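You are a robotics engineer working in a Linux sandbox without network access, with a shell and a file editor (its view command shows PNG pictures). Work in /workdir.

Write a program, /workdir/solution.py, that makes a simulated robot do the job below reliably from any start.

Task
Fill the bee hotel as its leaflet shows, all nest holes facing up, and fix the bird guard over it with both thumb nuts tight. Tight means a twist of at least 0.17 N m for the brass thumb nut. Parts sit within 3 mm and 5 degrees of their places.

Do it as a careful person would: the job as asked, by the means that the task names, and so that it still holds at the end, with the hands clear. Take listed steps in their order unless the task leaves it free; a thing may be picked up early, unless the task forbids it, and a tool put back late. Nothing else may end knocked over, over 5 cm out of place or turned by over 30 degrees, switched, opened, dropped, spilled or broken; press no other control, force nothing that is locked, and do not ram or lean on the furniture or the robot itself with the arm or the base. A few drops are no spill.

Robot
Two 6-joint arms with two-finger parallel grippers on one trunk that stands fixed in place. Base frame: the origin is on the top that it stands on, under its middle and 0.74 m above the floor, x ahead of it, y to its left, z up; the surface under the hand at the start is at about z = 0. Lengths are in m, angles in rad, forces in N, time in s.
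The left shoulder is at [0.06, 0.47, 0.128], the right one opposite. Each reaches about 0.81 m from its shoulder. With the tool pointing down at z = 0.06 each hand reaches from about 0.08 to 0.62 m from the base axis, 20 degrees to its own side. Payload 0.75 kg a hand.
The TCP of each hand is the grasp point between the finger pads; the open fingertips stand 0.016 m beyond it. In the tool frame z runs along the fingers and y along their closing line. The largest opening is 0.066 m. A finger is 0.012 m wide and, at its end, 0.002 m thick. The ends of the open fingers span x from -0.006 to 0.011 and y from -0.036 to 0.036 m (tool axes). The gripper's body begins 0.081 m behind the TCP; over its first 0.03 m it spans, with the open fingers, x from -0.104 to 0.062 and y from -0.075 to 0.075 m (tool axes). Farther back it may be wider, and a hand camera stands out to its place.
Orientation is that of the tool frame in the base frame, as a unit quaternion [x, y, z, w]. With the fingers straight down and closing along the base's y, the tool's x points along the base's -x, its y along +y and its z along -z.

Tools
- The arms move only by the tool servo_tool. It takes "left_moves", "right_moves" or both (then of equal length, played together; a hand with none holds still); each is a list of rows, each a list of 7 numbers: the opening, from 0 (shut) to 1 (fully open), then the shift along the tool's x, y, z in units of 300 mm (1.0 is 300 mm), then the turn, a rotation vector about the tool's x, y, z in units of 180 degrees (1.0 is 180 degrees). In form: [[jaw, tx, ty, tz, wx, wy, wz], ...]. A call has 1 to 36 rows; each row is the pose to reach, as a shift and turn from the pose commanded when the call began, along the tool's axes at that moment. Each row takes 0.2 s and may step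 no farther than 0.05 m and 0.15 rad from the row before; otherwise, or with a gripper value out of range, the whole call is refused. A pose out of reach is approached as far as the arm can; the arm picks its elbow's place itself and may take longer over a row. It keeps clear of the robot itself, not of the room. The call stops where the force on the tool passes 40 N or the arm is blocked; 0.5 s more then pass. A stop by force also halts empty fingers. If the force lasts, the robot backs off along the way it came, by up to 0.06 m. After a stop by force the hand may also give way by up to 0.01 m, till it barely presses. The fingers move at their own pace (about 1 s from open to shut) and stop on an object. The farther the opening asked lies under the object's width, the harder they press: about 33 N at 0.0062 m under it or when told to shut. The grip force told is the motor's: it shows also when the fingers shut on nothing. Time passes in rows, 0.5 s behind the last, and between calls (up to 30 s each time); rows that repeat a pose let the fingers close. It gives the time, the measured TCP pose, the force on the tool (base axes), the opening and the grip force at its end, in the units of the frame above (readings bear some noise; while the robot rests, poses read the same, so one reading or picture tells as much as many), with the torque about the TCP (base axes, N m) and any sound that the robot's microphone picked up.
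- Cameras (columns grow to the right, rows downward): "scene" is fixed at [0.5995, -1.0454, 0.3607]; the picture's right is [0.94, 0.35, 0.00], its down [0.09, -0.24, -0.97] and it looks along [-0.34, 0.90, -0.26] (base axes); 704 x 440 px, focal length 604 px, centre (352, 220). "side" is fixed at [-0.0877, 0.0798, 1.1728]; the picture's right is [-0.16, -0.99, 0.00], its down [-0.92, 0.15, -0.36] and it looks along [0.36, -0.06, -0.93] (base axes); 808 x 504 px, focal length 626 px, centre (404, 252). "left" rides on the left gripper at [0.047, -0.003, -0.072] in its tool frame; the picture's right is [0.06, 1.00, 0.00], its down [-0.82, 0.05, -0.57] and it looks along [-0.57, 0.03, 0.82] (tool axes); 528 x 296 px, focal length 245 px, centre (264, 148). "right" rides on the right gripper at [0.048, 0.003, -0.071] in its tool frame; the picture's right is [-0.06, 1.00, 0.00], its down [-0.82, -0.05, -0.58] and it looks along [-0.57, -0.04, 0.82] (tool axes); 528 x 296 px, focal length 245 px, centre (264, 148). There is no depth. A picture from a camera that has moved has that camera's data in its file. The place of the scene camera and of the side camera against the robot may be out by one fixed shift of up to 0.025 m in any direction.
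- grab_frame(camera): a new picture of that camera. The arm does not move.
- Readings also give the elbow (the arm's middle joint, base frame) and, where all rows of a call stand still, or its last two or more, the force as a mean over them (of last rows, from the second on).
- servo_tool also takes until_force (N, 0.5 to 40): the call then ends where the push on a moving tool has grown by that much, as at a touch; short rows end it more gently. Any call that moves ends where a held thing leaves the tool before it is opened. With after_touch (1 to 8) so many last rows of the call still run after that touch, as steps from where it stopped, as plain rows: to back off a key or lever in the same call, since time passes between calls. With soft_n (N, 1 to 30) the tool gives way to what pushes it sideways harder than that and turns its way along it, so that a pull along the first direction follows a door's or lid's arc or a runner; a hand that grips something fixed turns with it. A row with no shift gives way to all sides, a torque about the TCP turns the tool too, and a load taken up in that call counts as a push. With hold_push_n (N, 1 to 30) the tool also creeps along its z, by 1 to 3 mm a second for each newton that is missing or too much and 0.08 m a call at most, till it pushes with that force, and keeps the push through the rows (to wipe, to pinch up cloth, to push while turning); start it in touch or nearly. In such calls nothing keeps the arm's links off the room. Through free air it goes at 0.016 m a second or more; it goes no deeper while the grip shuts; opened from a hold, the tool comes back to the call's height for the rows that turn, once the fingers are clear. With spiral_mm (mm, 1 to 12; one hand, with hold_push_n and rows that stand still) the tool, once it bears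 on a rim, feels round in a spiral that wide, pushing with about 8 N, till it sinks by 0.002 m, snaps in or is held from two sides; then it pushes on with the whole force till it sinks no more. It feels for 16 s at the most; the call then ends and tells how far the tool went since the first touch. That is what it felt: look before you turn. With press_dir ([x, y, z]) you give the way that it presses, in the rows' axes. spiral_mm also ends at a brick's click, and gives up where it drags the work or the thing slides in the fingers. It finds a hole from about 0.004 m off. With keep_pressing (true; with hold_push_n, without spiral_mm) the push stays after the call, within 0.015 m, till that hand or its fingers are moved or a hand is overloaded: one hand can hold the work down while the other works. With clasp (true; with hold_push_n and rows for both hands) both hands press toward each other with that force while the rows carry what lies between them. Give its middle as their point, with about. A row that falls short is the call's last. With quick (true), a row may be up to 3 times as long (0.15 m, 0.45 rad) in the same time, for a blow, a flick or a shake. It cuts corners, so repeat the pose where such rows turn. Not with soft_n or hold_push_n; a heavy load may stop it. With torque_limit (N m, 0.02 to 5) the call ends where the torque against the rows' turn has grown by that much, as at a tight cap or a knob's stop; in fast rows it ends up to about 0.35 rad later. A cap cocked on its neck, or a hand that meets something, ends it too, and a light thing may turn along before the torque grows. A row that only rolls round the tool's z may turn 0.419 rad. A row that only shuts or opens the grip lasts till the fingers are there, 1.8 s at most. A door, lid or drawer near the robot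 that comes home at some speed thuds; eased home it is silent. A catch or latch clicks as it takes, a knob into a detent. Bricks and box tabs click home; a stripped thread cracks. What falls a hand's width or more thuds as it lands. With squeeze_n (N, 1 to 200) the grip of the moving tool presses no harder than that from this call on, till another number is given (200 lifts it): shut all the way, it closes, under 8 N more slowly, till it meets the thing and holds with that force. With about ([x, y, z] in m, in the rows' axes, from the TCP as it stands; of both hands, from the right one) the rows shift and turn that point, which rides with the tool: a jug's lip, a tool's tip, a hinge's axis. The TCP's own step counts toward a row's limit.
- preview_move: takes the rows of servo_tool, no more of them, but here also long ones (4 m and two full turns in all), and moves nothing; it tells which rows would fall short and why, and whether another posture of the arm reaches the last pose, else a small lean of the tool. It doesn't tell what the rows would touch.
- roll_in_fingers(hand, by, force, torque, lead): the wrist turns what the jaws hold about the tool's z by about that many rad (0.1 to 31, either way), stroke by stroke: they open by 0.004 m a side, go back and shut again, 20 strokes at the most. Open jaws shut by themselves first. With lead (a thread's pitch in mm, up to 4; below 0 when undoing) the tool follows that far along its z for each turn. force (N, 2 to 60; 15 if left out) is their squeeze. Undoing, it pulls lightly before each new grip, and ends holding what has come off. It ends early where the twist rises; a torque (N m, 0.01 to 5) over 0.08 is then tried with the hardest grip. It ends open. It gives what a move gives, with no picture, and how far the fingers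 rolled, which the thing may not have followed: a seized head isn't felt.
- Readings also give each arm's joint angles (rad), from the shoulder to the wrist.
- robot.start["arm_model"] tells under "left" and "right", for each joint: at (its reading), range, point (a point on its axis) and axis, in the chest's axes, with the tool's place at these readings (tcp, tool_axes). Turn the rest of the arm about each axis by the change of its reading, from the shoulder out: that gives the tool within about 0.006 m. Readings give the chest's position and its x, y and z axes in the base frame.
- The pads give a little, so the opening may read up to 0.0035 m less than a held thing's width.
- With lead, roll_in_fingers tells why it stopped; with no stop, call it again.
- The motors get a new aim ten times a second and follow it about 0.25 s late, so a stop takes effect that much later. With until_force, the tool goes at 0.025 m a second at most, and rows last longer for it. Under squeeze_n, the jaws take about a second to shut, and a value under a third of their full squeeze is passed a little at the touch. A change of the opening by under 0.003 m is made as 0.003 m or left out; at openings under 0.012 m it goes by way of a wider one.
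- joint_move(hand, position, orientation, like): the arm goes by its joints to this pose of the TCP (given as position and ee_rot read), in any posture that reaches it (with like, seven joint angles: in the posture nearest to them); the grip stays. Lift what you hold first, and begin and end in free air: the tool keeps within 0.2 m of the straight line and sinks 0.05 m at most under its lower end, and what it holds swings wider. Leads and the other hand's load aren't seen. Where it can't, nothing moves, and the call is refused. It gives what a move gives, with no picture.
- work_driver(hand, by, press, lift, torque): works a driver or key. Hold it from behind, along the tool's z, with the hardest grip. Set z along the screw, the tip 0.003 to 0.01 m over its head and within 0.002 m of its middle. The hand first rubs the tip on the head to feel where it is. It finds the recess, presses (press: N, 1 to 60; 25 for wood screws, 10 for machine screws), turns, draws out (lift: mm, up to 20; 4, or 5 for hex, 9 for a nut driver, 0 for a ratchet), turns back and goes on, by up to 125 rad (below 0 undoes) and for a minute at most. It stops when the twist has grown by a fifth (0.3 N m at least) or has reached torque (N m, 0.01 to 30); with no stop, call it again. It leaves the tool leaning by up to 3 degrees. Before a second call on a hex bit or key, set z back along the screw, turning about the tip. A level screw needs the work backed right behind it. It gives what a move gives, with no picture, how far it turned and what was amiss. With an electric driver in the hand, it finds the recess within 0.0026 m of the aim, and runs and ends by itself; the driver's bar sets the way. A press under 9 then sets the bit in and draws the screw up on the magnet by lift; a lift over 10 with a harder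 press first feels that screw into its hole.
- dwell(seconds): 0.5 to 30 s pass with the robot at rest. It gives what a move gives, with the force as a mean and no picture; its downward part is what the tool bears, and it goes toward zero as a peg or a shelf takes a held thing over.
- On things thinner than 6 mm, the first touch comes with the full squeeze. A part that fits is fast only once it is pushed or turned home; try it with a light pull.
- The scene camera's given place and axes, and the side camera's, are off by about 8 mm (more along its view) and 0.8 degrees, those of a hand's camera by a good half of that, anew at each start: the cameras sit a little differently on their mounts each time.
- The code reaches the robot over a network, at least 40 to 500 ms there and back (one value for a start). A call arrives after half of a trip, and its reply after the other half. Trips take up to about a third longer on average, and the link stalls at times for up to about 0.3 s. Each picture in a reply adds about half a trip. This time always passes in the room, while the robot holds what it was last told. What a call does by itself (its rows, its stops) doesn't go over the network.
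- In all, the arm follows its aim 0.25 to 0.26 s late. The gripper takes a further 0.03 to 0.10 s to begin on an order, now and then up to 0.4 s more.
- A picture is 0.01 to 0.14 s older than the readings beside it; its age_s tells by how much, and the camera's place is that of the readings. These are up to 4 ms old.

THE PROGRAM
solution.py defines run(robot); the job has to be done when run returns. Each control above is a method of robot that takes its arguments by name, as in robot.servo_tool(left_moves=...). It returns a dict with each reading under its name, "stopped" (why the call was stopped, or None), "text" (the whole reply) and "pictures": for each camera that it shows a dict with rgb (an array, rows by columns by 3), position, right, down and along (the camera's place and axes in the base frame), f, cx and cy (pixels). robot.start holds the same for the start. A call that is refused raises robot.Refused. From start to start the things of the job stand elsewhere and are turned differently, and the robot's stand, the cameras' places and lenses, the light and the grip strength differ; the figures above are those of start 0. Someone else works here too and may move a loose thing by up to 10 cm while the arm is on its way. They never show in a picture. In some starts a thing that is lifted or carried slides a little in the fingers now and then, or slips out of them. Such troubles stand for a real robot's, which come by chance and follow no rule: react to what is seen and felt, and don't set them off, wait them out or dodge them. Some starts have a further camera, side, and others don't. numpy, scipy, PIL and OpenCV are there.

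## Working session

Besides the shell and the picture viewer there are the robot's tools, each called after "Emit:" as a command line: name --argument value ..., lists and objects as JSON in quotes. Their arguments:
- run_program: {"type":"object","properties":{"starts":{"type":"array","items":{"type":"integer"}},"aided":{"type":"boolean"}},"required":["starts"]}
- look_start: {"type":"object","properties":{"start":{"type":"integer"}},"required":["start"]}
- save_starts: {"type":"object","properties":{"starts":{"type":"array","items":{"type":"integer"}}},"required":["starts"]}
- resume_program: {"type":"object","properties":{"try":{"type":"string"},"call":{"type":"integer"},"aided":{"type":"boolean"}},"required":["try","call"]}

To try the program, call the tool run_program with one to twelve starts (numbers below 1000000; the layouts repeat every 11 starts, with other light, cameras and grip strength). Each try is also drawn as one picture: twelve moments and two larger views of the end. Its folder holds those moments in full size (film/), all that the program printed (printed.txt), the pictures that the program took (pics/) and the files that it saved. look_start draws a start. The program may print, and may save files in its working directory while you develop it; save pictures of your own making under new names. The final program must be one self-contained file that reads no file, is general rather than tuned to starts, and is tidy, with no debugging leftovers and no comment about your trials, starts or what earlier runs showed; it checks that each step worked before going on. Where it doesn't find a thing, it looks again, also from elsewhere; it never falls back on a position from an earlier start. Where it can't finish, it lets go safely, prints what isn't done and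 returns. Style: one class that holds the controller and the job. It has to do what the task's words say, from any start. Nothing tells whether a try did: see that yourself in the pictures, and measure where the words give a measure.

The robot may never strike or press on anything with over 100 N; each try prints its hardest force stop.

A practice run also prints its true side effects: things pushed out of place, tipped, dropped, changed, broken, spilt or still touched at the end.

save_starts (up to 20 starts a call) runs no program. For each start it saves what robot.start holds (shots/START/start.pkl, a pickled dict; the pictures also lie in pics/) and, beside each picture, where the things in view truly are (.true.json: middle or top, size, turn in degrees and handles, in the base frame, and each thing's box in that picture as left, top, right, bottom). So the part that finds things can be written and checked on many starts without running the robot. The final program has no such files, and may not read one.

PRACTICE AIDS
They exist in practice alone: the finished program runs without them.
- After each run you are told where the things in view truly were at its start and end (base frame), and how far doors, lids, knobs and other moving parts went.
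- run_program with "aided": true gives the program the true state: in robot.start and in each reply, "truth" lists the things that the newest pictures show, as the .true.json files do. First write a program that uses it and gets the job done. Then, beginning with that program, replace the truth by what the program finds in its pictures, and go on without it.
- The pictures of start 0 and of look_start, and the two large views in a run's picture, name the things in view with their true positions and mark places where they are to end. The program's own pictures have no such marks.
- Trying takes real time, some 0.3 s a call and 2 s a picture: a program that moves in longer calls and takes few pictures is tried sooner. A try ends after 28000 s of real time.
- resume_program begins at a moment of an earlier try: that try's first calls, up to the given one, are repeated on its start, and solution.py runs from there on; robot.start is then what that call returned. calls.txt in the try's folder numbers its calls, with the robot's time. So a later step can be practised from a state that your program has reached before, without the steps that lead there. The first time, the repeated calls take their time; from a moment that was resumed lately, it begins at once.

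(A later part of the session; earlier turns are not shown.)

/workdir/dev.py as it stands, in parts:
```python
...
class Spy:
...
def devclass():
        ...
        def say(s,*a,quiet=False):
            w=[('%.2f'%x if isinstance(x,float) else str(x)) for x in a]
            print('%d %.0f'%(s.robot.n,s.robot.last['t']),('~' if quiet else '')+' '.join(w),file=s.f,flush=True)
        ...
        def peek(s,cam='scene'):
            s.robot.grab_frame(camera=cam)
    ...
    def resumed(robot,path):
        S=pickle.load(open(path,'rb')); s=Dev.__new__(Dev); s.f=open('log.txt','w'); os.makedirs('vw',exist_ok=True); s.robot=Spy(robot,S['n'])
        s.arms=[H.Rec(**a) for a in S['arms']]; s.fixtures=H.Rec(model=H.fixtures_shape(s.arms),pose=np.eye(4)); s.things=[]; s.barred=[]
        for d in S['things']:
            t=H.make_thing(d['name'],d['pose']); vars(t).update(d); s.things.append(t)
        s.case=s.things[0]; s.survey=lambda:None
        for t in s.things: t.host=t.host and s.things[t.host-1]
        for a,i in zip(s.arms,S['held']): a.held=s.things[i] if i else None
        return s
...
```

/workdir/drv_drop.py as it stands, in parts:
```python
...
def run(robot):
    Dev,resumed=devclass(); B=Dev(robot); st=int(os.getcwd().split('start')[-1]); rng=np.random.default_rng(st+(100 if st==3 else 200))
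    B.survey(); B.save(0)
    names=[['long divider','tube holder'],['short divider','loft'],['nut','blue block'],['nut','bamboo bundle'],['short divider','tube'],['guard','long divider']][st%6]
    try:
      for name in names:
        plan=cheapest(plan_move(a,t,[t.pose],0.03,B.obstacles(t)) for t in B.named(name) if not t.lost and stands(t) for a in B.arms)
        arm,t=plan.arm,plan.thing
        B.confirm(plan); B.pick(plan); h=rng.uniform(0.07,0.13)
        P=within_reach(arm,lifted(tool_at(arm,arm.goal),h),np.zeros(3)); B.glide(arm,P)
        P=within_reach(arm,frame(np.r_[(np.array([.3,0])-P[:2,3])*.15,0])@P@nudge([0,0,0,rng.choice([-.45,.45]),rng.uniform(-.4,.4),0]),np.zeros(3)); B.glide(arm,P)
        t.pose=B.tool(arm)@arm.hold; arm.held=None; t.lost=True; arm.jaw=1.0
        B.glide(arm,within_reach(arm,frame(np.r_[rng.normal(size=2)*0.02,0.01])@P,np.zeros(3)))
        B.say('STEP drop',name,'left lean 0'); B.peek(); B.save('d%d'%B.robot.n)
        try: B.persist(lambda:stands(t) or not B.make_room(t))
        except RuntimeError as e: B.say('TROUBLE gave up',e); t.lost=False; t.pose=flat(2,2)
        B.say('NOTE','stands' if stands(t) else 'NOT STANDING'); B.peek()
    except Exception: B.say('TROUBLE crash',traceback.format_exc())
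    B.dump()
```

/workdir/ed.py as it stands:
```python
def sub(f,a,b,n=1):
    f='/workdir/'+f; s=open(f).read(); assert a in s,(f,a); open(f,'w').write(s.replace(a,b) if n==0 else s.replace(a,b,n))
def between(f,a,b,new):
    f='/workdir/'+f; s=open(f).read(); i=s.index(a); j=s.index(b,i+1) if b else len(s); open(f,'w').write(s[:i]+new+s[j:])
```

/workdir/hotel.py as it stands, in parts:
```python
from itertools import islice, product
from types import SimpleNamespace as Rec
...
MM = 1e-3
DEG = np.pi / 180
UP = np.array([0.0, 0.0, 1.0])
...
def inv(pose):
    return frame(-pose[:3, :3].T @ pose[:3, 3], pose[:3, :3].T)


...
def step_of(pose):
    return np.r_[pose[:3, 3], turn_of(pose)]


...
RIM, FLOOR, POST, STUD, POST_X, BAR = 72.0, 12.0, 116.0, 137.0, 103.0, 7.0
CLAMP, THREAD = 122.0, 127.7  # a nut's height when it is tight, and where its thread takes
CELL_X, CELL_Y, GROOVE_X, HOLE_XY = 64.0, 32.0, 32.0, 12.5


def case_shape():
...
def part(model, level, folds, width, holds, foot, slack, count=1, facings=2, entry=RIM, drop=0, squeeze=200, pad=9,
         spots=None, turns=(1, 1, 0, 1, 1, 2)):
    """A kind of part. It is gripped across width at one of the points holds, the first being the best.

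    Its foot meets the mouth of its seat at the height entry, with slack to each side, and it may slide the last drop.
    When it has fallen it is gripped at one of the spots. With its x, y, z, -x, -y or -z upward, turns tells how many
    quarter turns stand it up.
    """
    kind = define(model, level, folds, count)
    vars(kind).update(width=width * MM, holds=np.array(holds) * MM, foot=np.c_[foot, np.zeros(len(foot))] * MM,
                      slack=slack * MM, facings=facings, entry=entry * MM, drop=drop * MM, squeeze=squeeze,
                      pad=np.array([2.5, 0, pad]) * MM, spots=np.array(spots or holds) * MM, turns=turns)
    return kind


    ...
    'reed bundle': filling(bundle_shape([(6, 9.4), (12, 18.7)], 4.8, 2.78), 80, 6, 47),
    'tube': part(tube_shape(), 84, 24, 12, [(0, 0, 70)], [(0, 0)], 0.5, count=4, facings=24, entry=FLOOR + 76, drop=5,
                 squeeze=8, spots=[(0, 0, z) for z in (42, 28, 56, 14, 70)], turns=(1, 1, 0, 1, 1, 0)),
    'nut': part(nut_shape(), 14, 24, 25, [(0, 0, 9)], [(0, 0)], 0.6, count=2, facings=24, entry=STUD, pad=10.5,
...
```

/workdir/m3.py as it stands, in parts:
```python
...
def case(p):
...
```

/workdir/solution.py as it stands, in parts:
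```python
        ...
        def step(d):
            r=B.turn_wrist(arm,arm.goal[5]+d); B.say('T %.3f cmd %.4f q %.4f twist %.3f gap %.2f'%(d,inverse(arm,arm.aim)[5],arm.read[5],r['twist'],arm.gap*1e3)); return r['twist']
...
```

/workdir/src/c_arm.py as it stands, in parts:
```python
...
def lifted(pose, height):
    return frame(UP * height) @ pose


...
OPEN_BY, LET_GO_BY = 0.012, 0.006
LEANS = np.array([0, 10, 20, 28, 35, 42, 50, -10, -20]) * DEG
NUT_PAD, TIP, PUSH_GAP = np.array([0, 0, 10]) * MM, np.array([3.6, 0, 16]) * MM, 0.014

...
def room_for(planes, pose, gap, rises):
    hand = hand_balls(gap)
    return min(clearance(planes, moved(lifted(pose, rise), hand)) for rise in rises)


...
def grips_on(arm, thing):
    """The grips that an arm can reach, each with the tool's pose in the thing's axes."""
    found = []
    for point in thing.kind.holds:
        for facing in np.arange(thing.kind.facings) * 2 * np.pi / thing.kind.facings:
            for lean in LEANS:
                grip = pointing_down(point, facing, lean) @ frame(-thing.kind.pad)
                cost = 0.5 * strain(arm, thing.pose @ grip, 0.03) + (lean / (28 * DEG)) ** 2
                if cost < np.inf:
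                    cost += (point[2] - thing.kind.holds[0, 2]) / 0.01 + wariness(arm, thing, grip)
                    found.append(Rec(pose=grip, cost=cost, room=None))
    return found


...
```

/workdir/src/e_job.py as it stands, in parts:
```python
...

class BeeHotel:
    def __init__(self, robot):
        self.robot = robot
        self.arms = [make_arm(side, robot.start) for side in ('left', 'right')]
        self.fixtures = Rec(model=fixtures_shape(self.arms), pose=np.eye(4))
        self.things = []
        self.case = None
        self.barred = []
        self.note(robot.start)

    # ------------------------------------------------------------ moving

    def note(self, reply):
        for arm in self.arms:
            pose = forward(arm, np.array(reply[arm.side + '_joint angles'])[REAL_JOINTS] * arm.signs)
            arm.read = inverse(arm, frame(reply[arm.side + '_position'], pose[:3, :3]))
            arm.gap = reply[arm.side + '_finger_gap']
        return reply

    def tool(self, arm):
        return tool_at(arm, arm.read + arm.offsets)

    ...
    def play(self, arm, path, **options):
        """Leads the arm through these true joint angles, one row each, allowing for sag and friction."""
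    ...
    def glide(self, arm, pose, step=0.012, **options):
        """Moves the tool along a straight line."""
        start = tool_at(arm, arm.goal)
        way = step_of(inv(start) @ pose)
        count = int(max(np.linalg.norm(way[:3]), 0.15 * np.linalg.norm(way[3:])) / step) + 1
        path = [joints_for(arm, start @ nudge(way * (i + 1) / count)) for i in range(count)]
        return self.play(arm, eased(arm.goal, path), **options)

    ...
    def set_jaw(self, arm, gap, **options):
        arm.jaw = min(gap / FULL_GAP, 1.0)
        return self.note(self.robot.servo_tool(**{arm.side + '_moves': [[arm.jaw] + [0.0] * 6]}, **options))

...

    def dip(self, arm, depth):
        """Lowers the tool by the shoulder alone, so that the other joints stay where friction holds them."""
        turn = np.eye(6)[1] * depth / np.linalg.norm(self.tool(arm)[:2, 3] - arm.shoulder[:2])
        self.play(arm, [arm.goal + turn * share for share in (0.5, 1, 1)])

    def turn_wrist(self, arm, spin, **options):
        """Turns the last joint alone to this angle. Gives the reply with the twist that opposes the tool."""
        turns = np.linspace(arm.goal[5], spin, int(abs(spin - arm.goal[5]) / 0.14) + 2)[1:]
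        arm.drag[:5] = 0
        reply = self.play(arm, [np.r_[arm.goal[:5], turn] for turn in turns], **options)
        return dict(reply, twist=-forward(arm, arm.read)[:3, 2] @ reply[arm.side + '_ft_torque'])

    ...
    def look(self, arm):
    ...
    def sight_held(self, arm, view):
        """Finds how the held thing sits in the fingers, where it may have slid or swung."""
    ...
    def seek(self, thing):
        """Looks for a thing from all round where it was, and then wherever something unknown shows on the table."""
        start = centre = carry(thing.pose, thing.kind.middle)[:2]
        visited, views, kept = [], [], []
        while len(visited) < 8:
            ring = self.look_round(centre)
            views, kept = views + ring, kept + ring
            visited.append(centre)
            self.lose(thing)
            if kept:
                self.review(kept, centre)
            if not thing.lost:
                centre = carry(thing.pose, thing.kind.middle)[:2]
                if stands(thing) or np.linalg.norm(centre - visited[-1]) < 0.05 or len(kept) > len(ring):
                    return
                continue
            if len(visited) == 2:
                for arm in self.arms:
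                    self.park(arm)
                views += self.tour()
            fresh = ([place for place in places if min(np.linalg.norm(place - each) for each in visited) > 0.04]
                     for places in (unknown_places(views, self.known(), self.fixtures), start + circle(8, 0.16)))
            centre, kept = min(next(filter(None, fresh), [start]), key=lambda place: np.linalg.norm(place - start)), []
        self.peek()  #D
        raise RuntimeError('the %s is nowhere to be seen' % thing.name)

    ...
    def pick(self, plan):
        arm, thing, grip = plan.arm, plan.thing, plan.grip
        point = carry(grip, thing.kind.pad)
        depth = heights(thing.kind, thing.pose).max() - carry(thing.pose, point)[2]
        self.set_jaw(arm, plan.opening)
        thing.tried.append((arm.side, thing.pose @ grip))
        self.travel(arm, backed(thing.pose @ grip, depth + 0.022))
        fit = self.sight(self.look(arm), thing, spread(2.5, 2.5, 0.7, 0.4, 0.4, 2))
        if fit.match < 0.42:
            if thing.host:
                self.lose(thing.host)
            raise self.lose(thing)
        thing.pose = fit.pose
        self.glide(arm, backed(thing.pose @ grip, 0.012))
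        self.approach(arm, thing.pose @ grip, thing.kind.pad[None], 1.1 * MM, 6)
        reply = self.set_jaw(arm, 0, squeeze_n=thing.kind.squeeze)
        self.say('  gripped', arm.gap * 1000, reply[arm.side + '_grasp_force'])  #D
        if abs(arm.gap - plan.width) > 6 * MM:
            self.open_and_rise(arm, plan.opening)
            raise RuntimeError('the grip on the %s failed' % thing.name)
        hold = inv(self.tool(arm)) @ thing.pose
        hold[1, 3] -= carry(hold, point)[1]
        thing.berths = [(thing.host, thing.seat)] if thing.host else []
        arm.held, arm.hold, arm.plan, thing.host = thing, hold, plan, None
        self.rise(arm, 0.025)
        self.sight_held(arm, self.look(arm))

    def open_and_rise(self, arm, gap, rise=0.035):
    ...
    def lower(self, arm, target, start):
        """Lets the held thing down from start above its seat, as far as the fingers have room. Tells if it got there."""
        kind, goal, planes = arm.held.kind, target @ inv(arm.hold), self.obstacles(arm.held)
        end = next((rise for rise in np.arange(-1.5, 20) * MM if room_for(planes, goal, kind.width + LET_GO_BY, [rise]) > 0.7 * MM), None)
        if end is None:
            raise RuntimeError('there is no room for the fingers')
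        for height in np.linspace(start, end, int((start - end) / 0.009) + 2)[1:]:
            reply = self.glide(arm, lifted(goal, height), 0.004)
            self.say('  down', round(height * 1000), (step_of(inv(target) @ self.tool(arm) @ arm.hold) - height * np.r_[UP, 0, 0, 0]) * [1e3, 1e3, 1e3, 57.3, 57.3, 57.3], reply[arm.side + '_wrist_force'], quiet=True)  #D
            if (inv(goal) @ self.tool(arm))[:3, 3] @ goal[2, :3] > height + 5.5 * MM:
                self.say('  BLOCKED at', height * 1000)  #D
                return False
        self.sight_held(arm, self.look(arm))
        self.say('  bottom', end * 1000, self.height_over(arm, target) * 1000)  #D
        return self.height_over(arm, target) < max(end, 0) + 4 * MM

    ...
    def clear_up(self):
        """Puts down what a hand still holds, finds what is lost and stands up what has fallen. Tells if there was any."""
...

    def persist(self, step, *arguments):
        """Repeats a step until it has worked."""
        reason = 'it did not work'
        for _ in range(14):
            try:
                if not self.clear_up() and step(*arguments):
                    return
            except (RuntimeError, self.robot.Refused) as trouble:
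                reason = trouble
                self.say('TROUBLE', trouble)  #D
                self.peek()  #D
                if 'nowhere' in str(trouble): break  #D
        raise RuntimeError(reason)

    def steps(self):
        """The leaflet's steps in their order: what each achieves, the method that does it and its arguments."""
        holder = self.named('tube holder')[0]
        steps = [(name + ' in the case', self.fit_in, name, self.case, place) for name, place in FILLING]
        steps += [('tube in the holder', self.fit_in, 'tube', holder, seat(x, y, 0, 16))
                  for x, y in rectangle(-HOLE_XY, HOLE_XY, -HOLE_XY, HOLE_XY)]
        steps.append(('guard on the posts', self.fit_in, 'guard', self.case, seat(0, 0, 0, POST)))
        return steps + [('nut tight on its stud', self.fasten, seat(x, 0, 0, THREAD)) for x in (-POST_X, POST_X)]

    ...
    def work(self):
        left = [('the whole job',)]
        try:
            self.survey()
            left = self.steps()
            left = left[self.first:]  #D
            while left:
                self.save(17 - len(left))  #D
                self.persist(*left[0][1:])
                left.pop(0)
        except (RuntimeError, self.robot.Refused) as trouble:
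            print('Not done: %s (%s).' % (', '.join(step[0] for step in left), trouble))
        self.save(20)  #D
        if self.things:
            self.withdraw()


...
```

```bash
cd /workdir; cat > p1.py <<'E'
from ed import *
sub('src/c_arm.py','''LEANS = np.array([0, 10, 20, 28, 35, 42, 50, -10, -20]) * DEG
''','')
sub('src/c_arm.py','for lean in LEANS:','for lean in thing.kind.leans:')
sub('src/b_parts.py','''HOLE_XY = 64.0, 32.0, 32.0, 12.5
''','''HOLE_XY = 64.0, 32.0, 32.0, 12.5
LEANS = (0, 10, 20, 28, 35, 42, 50, -10, -20)  # of the fingers in a grip, in degrees
''')
sub('src/b_parts.py','''spots=None, turns=(1, 1, 0, 1, 1, 2)):''','''spots=None, turns=(1, 1, 0, 1, 1, 2), leans=LEANS):''')
sub('src/b_parts.py','''spots=np.array(spots or holds) * MM, turns=turns)''','''spots=np.array(spots or holds) * MM, turns=turns,
                      leans=np.array(leans) * DEG)''')
sub('src/b_parts.py','''12, [(0, 0, 70)], [(0, 0)], 0.5, count=4, facings=24, entry=FLOOR + 76, drop=5,''','''12, [(0, 0, 52)], [(0, 0)], 0.5, count=4, facings=24, entry=FLOOR + 76, drop=23,''')
sub('src/b_parts.py','''turns=(1, 1, 0, 1, 1, 0)),''','''turns=(1, 1, 0, 1, 1, 0), leans=LEANS[:-1]),''')
between('src/e_job.py','    def dip(','    def turn_wrist(','''    def dip(self, arm, depth):
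        """Lowers the tool by the shoulder alone, so that the other joints stay as they are. Tells if it has followed."""
        before = self.tool(arm)[:3, 3]
        turn = np.eye(6)[1] * depth / np.linalg.norm(before[:2] - arm.shoulder[:2])
        self.play(arm, [arm.goal + turn * share for share in (0.5, 1, 1)])
        return self.tool(arm)[2, 3] < before[2] - 0.4 * depth

''')
between('src/e_job.py','        end = next((rise for rise','        self.sight_held(arm, self.look(arm))\n        self.say(\'  bottom','''        rises = np.arange(-1.5 * MM, kind.drop + 0.015, MM)
        end = next((rise for rise in rises if room_for(planes, goal, kind.width + LET_GO_BY, [rise]) > 0.7 * MM), None)
        if end is None:
            raise RuntimeError('there is no room for the fingers')
        for height in np.linspace(start, end, int((start - end) / 0.009) + 2)[1:]:
            self.glide(arm, lifted(goal, height), 0.004)
            behind = self.tool(arm)[2, 3] - goal[2, 3] - height
            self.say('  down', round(height * 1000), (step_of(inv(target) @ self.tool(arm) @ arm.hold) - height * np.r_[UP, 0, 0, 0]) * [1e3, 1e3, 1e3, 57.3, 57.3, 57.3], self.robot.last[arm.side + '_wrist_force'], quiet=True)  #D
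            if behind > 9 * MM or (behind > 4.5 * MM and not self.dip(arm, 0.004) and height > end):
                self.say('  BLOCKED at', height * 1000)  #D
                return False
''')
sub('src/e_job.py','np.arange(-1.5 * MM, kind.drop + 0.015, MM)','np.arange(-1.5 * MM, kind.drop + 0.02, MM)')
sub('src/e_job.py','''        reply = self.set_jaw(arm, 0, squeeze_n=thing.kind.squeeze)
        self.say('  gripped', arm.gap * 1000, reply[arm.side + '_grasp_force'])  #D''','''        self.set_jaw(arm, 0, squeeze_n=thing.kind.squeeze)
        self.say('  gripped', arm.gap * 1000, self.robot.last[arm.side + '_grasp_force'])  #D''')
sub('src/e_job.py','''        return self.note(self.robot.servo_tool(**{arm.side + '_moves': [[arm.jaw]''','''        self.note(self.robot.servo_tool(**{arm.side + '_moves': [[arm.jaw]''')
sub('src/e_job.py',"raise RuntimeError('the %s is nowhere to be seen' % thing.name)","raise LookupError('the %s is nowhere to be seen' % thing.name)")
between('src/e_job.py','    def persist(','    def steps(','''    def persist(self, aim, step, *arguments):
        """Repeats a step until it has worked. A vain search of the whole table counts for several tries."""
        tries, reason = 14, 'it did not work'
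        while tries > 0:
            tries -= 1
            try:
                if not self.clear_up() and step(*arguments):
                    return
            except self.troubles as trouble:
                print('Setback with the %s: %s.' % (aim, trouble))
                tries, reason = tries - 6 * isinstance(trouble, LookupError), trouble
                self.say('TROUBLE', trouble)  #D
        raise RuntimeError(reason)

''')
sub('src/e_job.py','except (RuntimeError, self.robot.Refused) as trouble:','except self.troubles as trouble:',0)
sub('src/e_job.py','self.persist(*left[0][1:])','self.persist(*left[0])')
sub('src/e_job.py','''        self.robot = robot
''','''        self.robot = robot
        self.troubles = (RuntimeError, LookupError, ValueError, cv2.error, robot.Refused)
''')
sub('src/e_job.py','''        self.peek()  #D
        raise LookupError''','''        raise LookupError''')
sub('dev.py','s.barred=[]','s.barred=[]; s.troubles=(RuntimeError,LookupError,robot.Refused)')
sub('drv_drop.py','B.persist(lambda','B.persist(name,lambda')
sub('src/e_job.py','''class BeeHotel:
''','''class BeeHotel:
    """Controls both arms and does the job, keeping a model of the table that each picture brings up to date."""

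''')
sub('src/a_geo.py','from itertools','''"""Fills the bee hotel as its leaflet shows and fixes the bird guard over it with both thumb nuts tight.

Everything is found by fitting edge models to the pictures of the hand cameras. A survey of the table calibrates the
arms on the case. Each part is then gripped, located in the fingers, lined up over its seat, lowered and checked.
What has been moved or has fallen is sought again and stood up.
"""
from itertools''')
E
python p1.py && ./build.sh; cat > final.py <<'E'
import re,ast,sys
s=open('/workdir/hotel.py').read()
s='\n'.join(l for l in s.split('\n') if not l.rstrip().endswith('#D'))
s=re.sub(r'\n{4,}','\n\n\n',s)
open('/workdir/final_solution.py','w').write(s)
t=ast.parse(s); names=[n.id for n in ast.walk(t) if isinstance(n,ast.Name) and isinstance(n.ctx,ast.Load)]+[n.attr for n in ast.walk(t) if isinstance(n,ast.Attribute) and isinstance(n.ctx,ast.Load)]
for n in ast.walk(t):
    if isinstance(n,ast.FunctionDef):
        if n.name not in names and n.name not in('run','__init__'): print('unused def',n.name)
        st={x.id for x in ast.walk(n) if isinstance(x,ast.Name) and isinstance(x.ctx,ast.Store)}|{a.arg for a in n.args.args}; ld={x.id for x in ast.walk(n) if isinstance(x,ast.Name) and isinstance(x.ctx,ast.Load)}
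        if st-ld-{'_','self'}: print('unused var',n.name,st-ld-{'_','self'})
for n in t.body:
    if isinstance(n,ast.Assign):
        for x in ast.walk(n):
            if isinstance(x,ast.Name) and isinstance(x.ctx,ast.Store) and x.id not in names: print('unused const',x.id)
for i,l in enumerate(s.split('\n')):
    if len(l)>int(sys.argv[1] if len(sys.argv)>1 else 125): print(i+1,len(l),l.strip()[:200])
print(len(s.split('\n')),'lines', re.findall(r'self\.(say|peek|keep|save|first)\b',s))
E
python final.py
```

```text
unused var silhouettes {'count'}
819 127 box_balls((-104, -25, -150), (-25, 25, -95), 16), box_balls((-38, -38, -230), (38, 38, -105), 24)]) * MM
940 139 room = room_for(planes, lifted(goal @ grip.pose, thing.kind.drop), width + LET_GO_BY, (0.001, 0.015, 0.03)) if grip.room > 0 else 0
943 133 arm, thing.pose @ grip.pose, lifted(goal @ grip.pose, rise), planes, width, moved(inv(grip.pose), thing.kind.balls)):
978 127 for yaw in np.linspace(0, 2 * np.pi / kind.folds, max(1, 8 // kind.folds) if kind.facings < 24 else 1, endpoint=False):
1236 136 own = np.r_[np.array([1.5, 0.6, 0.6, 2.8, 2.2, 2.2]) * DEG, [4 * MM] * 3, [0.4 * DEG] * 3, 6 * MM, 6 * MM, 2 * MM, [0.25 * DEG] * 2]
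1488 142 count, labels, stats, _ = cv2.connectedComponentsWithStats(cv2.morphologyEx((votes[0] > votes[1]).astype(np.uint8), cv2.MORPH_OPEN, None))
1494 137 return [np.pad((each * table[cells[..., 0], cells[..., 1]])[1:-1, 1:-1], 1).astype(np.float32) for each, cells in zip(maps, grounds)]
1540 126 pixels = seen_edges(view, thing.model, inv(view.camera) @ thing.pose, spacing=1.5, apart=0).pixels.round().astype(int)
1583 138 points = np.stack(np.meshgrid(centre[0] + ticks, centre[1] + ticks, [0.005, 0.012, 0.024, 0.04, 0.06]), -1).reshape(len(ticks), -1, 3)
1590 126 """A cloud of poses at these places, half of them as a thing may rest on a level top, each let down onto what is there."""
1626 142 layers.append(np.dstack([field / (0.7 + np.linalg.norm(field, axis=2, keepdims=True)), cv2.GaussianBlur(each, (0, 0), blur / 2)]))
1631 130 axes, middles = Rotation.from_rotvec(jitter[:, 3:] * 1.5 / size).as_matrix() @ axes[index], middles[index] + jitter[:, :3]
2423 lines []
```

```bash
cd /workdir && ls && cat build.sh && cat final.py && wc -l src/*.py && ./build.sh && python final.py
```

```text
__pycache__
armdata.pkl
both.sh
build.sh
cl.py
dev.py
dl.sh
drv_drop.py
drv_full.py
dv.py
ed.py
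ex.py
final.py
final_solution.py
geo.py
he.pkl
hotel.py
kin0.py
lay.py
lg.py
m1.py
m2.py
m3.py
mont.py
ms.py
old
p1.py
pics
plot.py
pm.py
rect.py
runs
seg.sh
shots
solution.py
src
start0
sv.py
t1.py
t10.py
t11.py
t12.py
t13.py
t14.py
t15.py
t16.py
t17.py
t18.py
t19.py
t2.py
t20.py
t21.py
t22.py
t23.py
t24.py
t25.py
t26.py
t27.py
t28.py
t29.py
t3.py
t30.py
t4.py
t5.py
t6.py
t7.py
t8.py
t9.py
v
#!/bin/sh
cd /workdir && cat src/*.py > hotel.py && python -c "import hotel"
import re,ast,sys
s=open('/workdir/hotel.py').read()
s='\n'.join(l for l in s.split('\n') if not l.rstrip().endswith('#D'))
s=re.sub(r'\n{4,}','\n\n\n',s)
open('/workdir/final_solution.py','w').write(s)
t=ast.parse(s); names=[n.id for n in ast.walk(t) if isinstance(n,ast.Name) and isinstance(n.ctx,ast.Load)]+[n.attr for n in ast.walk(t) if isinstance(n,ast.Attribute) and isinstance(n.ctx,ast.Load)]
for n in ast.walk(t):
    if isinstance(n,ast.FunctionDef):
        if n.name not in names and n.name not in('run','__init__'): print('unused def',n.name)
        st={x.id for x in ast.walk(n) if isinstance(x,ast.Name) and isinstance(x.ctx,ast.Store)}|{a.arg for a in n.args.args}; ld={x.id for x in ast.walk(n) if isinstance(x,ast.Name) and isinstance(x.ctx,ast.Load)}
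        if st-ld-{'_','self'}: print('unused var',n.name,st-ld-{'_','self'})
for n in t.body:
    if isinstance(n,ast.Assign):
        for x in ast.walk(n):
            if isinstance(x,ast.Name) and isinstance(x.ctx,ast.Store) and x.id not in names: print('unused const',x.id)
for i,l in enumerate(s.split('\n')):
    if len(l)>int(sys.argv[1] if len(sys.argv)>1 else 125): print(i+1,len(l),l.strip()[:200])
print(len(s.split('\n')),'lines', re.findall(r'self\.(say|peek|keep|save|first)\b',s))
   363 src/a_geo.py
   287 src/b_parts.py
   538 src/c_arm.py
   258 src/d_find.py
   222 src/d_hull.py
   785 src/e_job.py
  2453 total
unused var silhouettes {'count'}
819 127 box_balls((-104, -25, -150), (-25, 25, -95), 16), box_balls((-38, -38, -230), (38, 38, -105), 24)]) * MM
940 139 room = room_for(planes, lifted(goal @ grip.pose, thing.kind.drop), width + LET_GO_BY, (0.001, 0.015, 0.03)) if grip.room > 0 else 0
943 133 arm, thing.pose @ grip.pose, lifted(goal @ grip.pose, rise), planes, width, moved(inv(grip.pose), thing.kind.balls)):
978 127 for yaw in np.linspace(0, 2 * np.pi / kind.folds, max(1, 8 // kind.folds) if kind.facings < 24 else 1, endpoint=False):
1236 136 own = np.r_[np.array([1.5, 0.6, 0.6, 2.8, 2.2, 2.2]) * DEG, [4 * MM] * 3, [0.4 * DEG] * 3, 6 * MM, 6 * MM, 2 * MM, [0.25 * DEG] * 2]
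1488 142 count, labels, stats, _ = cv2.connectedComponentsWithStats(cv2.morphologyEx((votes[0] > votes[1]).astype(np.uint8), cv2.MORPH_OPEN, None))
1494 137 return [np.pad((each * table[cells[..., 0], cells[..., 1]])[1:-1, 1:-1], 1).astype(np.float32) for each, cells in zip(maps, grounds)]
1540 126 pixels = seen_edges(view, thing.model, inv(view.camera) @ thing.pose, spacing=1.5, apart=0).pixels.round().astype(int)
1583 138 points = np.stack(np.meshgrid(centre[0] + ticks, centre[1] + ticks, [0.005, 0.012, 0.024, 0.04, 0.06]), -1).reshape(len(ticks), -1, 3)
1590 126 """A cloud of poses at these places, half of them as a thing may rest on a level top, each let down onto what is there."""
1626 142 layers.append(np.dstack([field / (0.7 + np.linalg.norm(field, axis=2, keepdims=True)), cv2.GaussianBlur(each, (0, 0), blur / 2)]))
1631 130 axes, middles = Rotation.from_rotvec(jitter[:, 3:] * 1.5 / size).as_matrix() @ axes[index], middles[index] + jitter[:, :3]
2423 lines []
```

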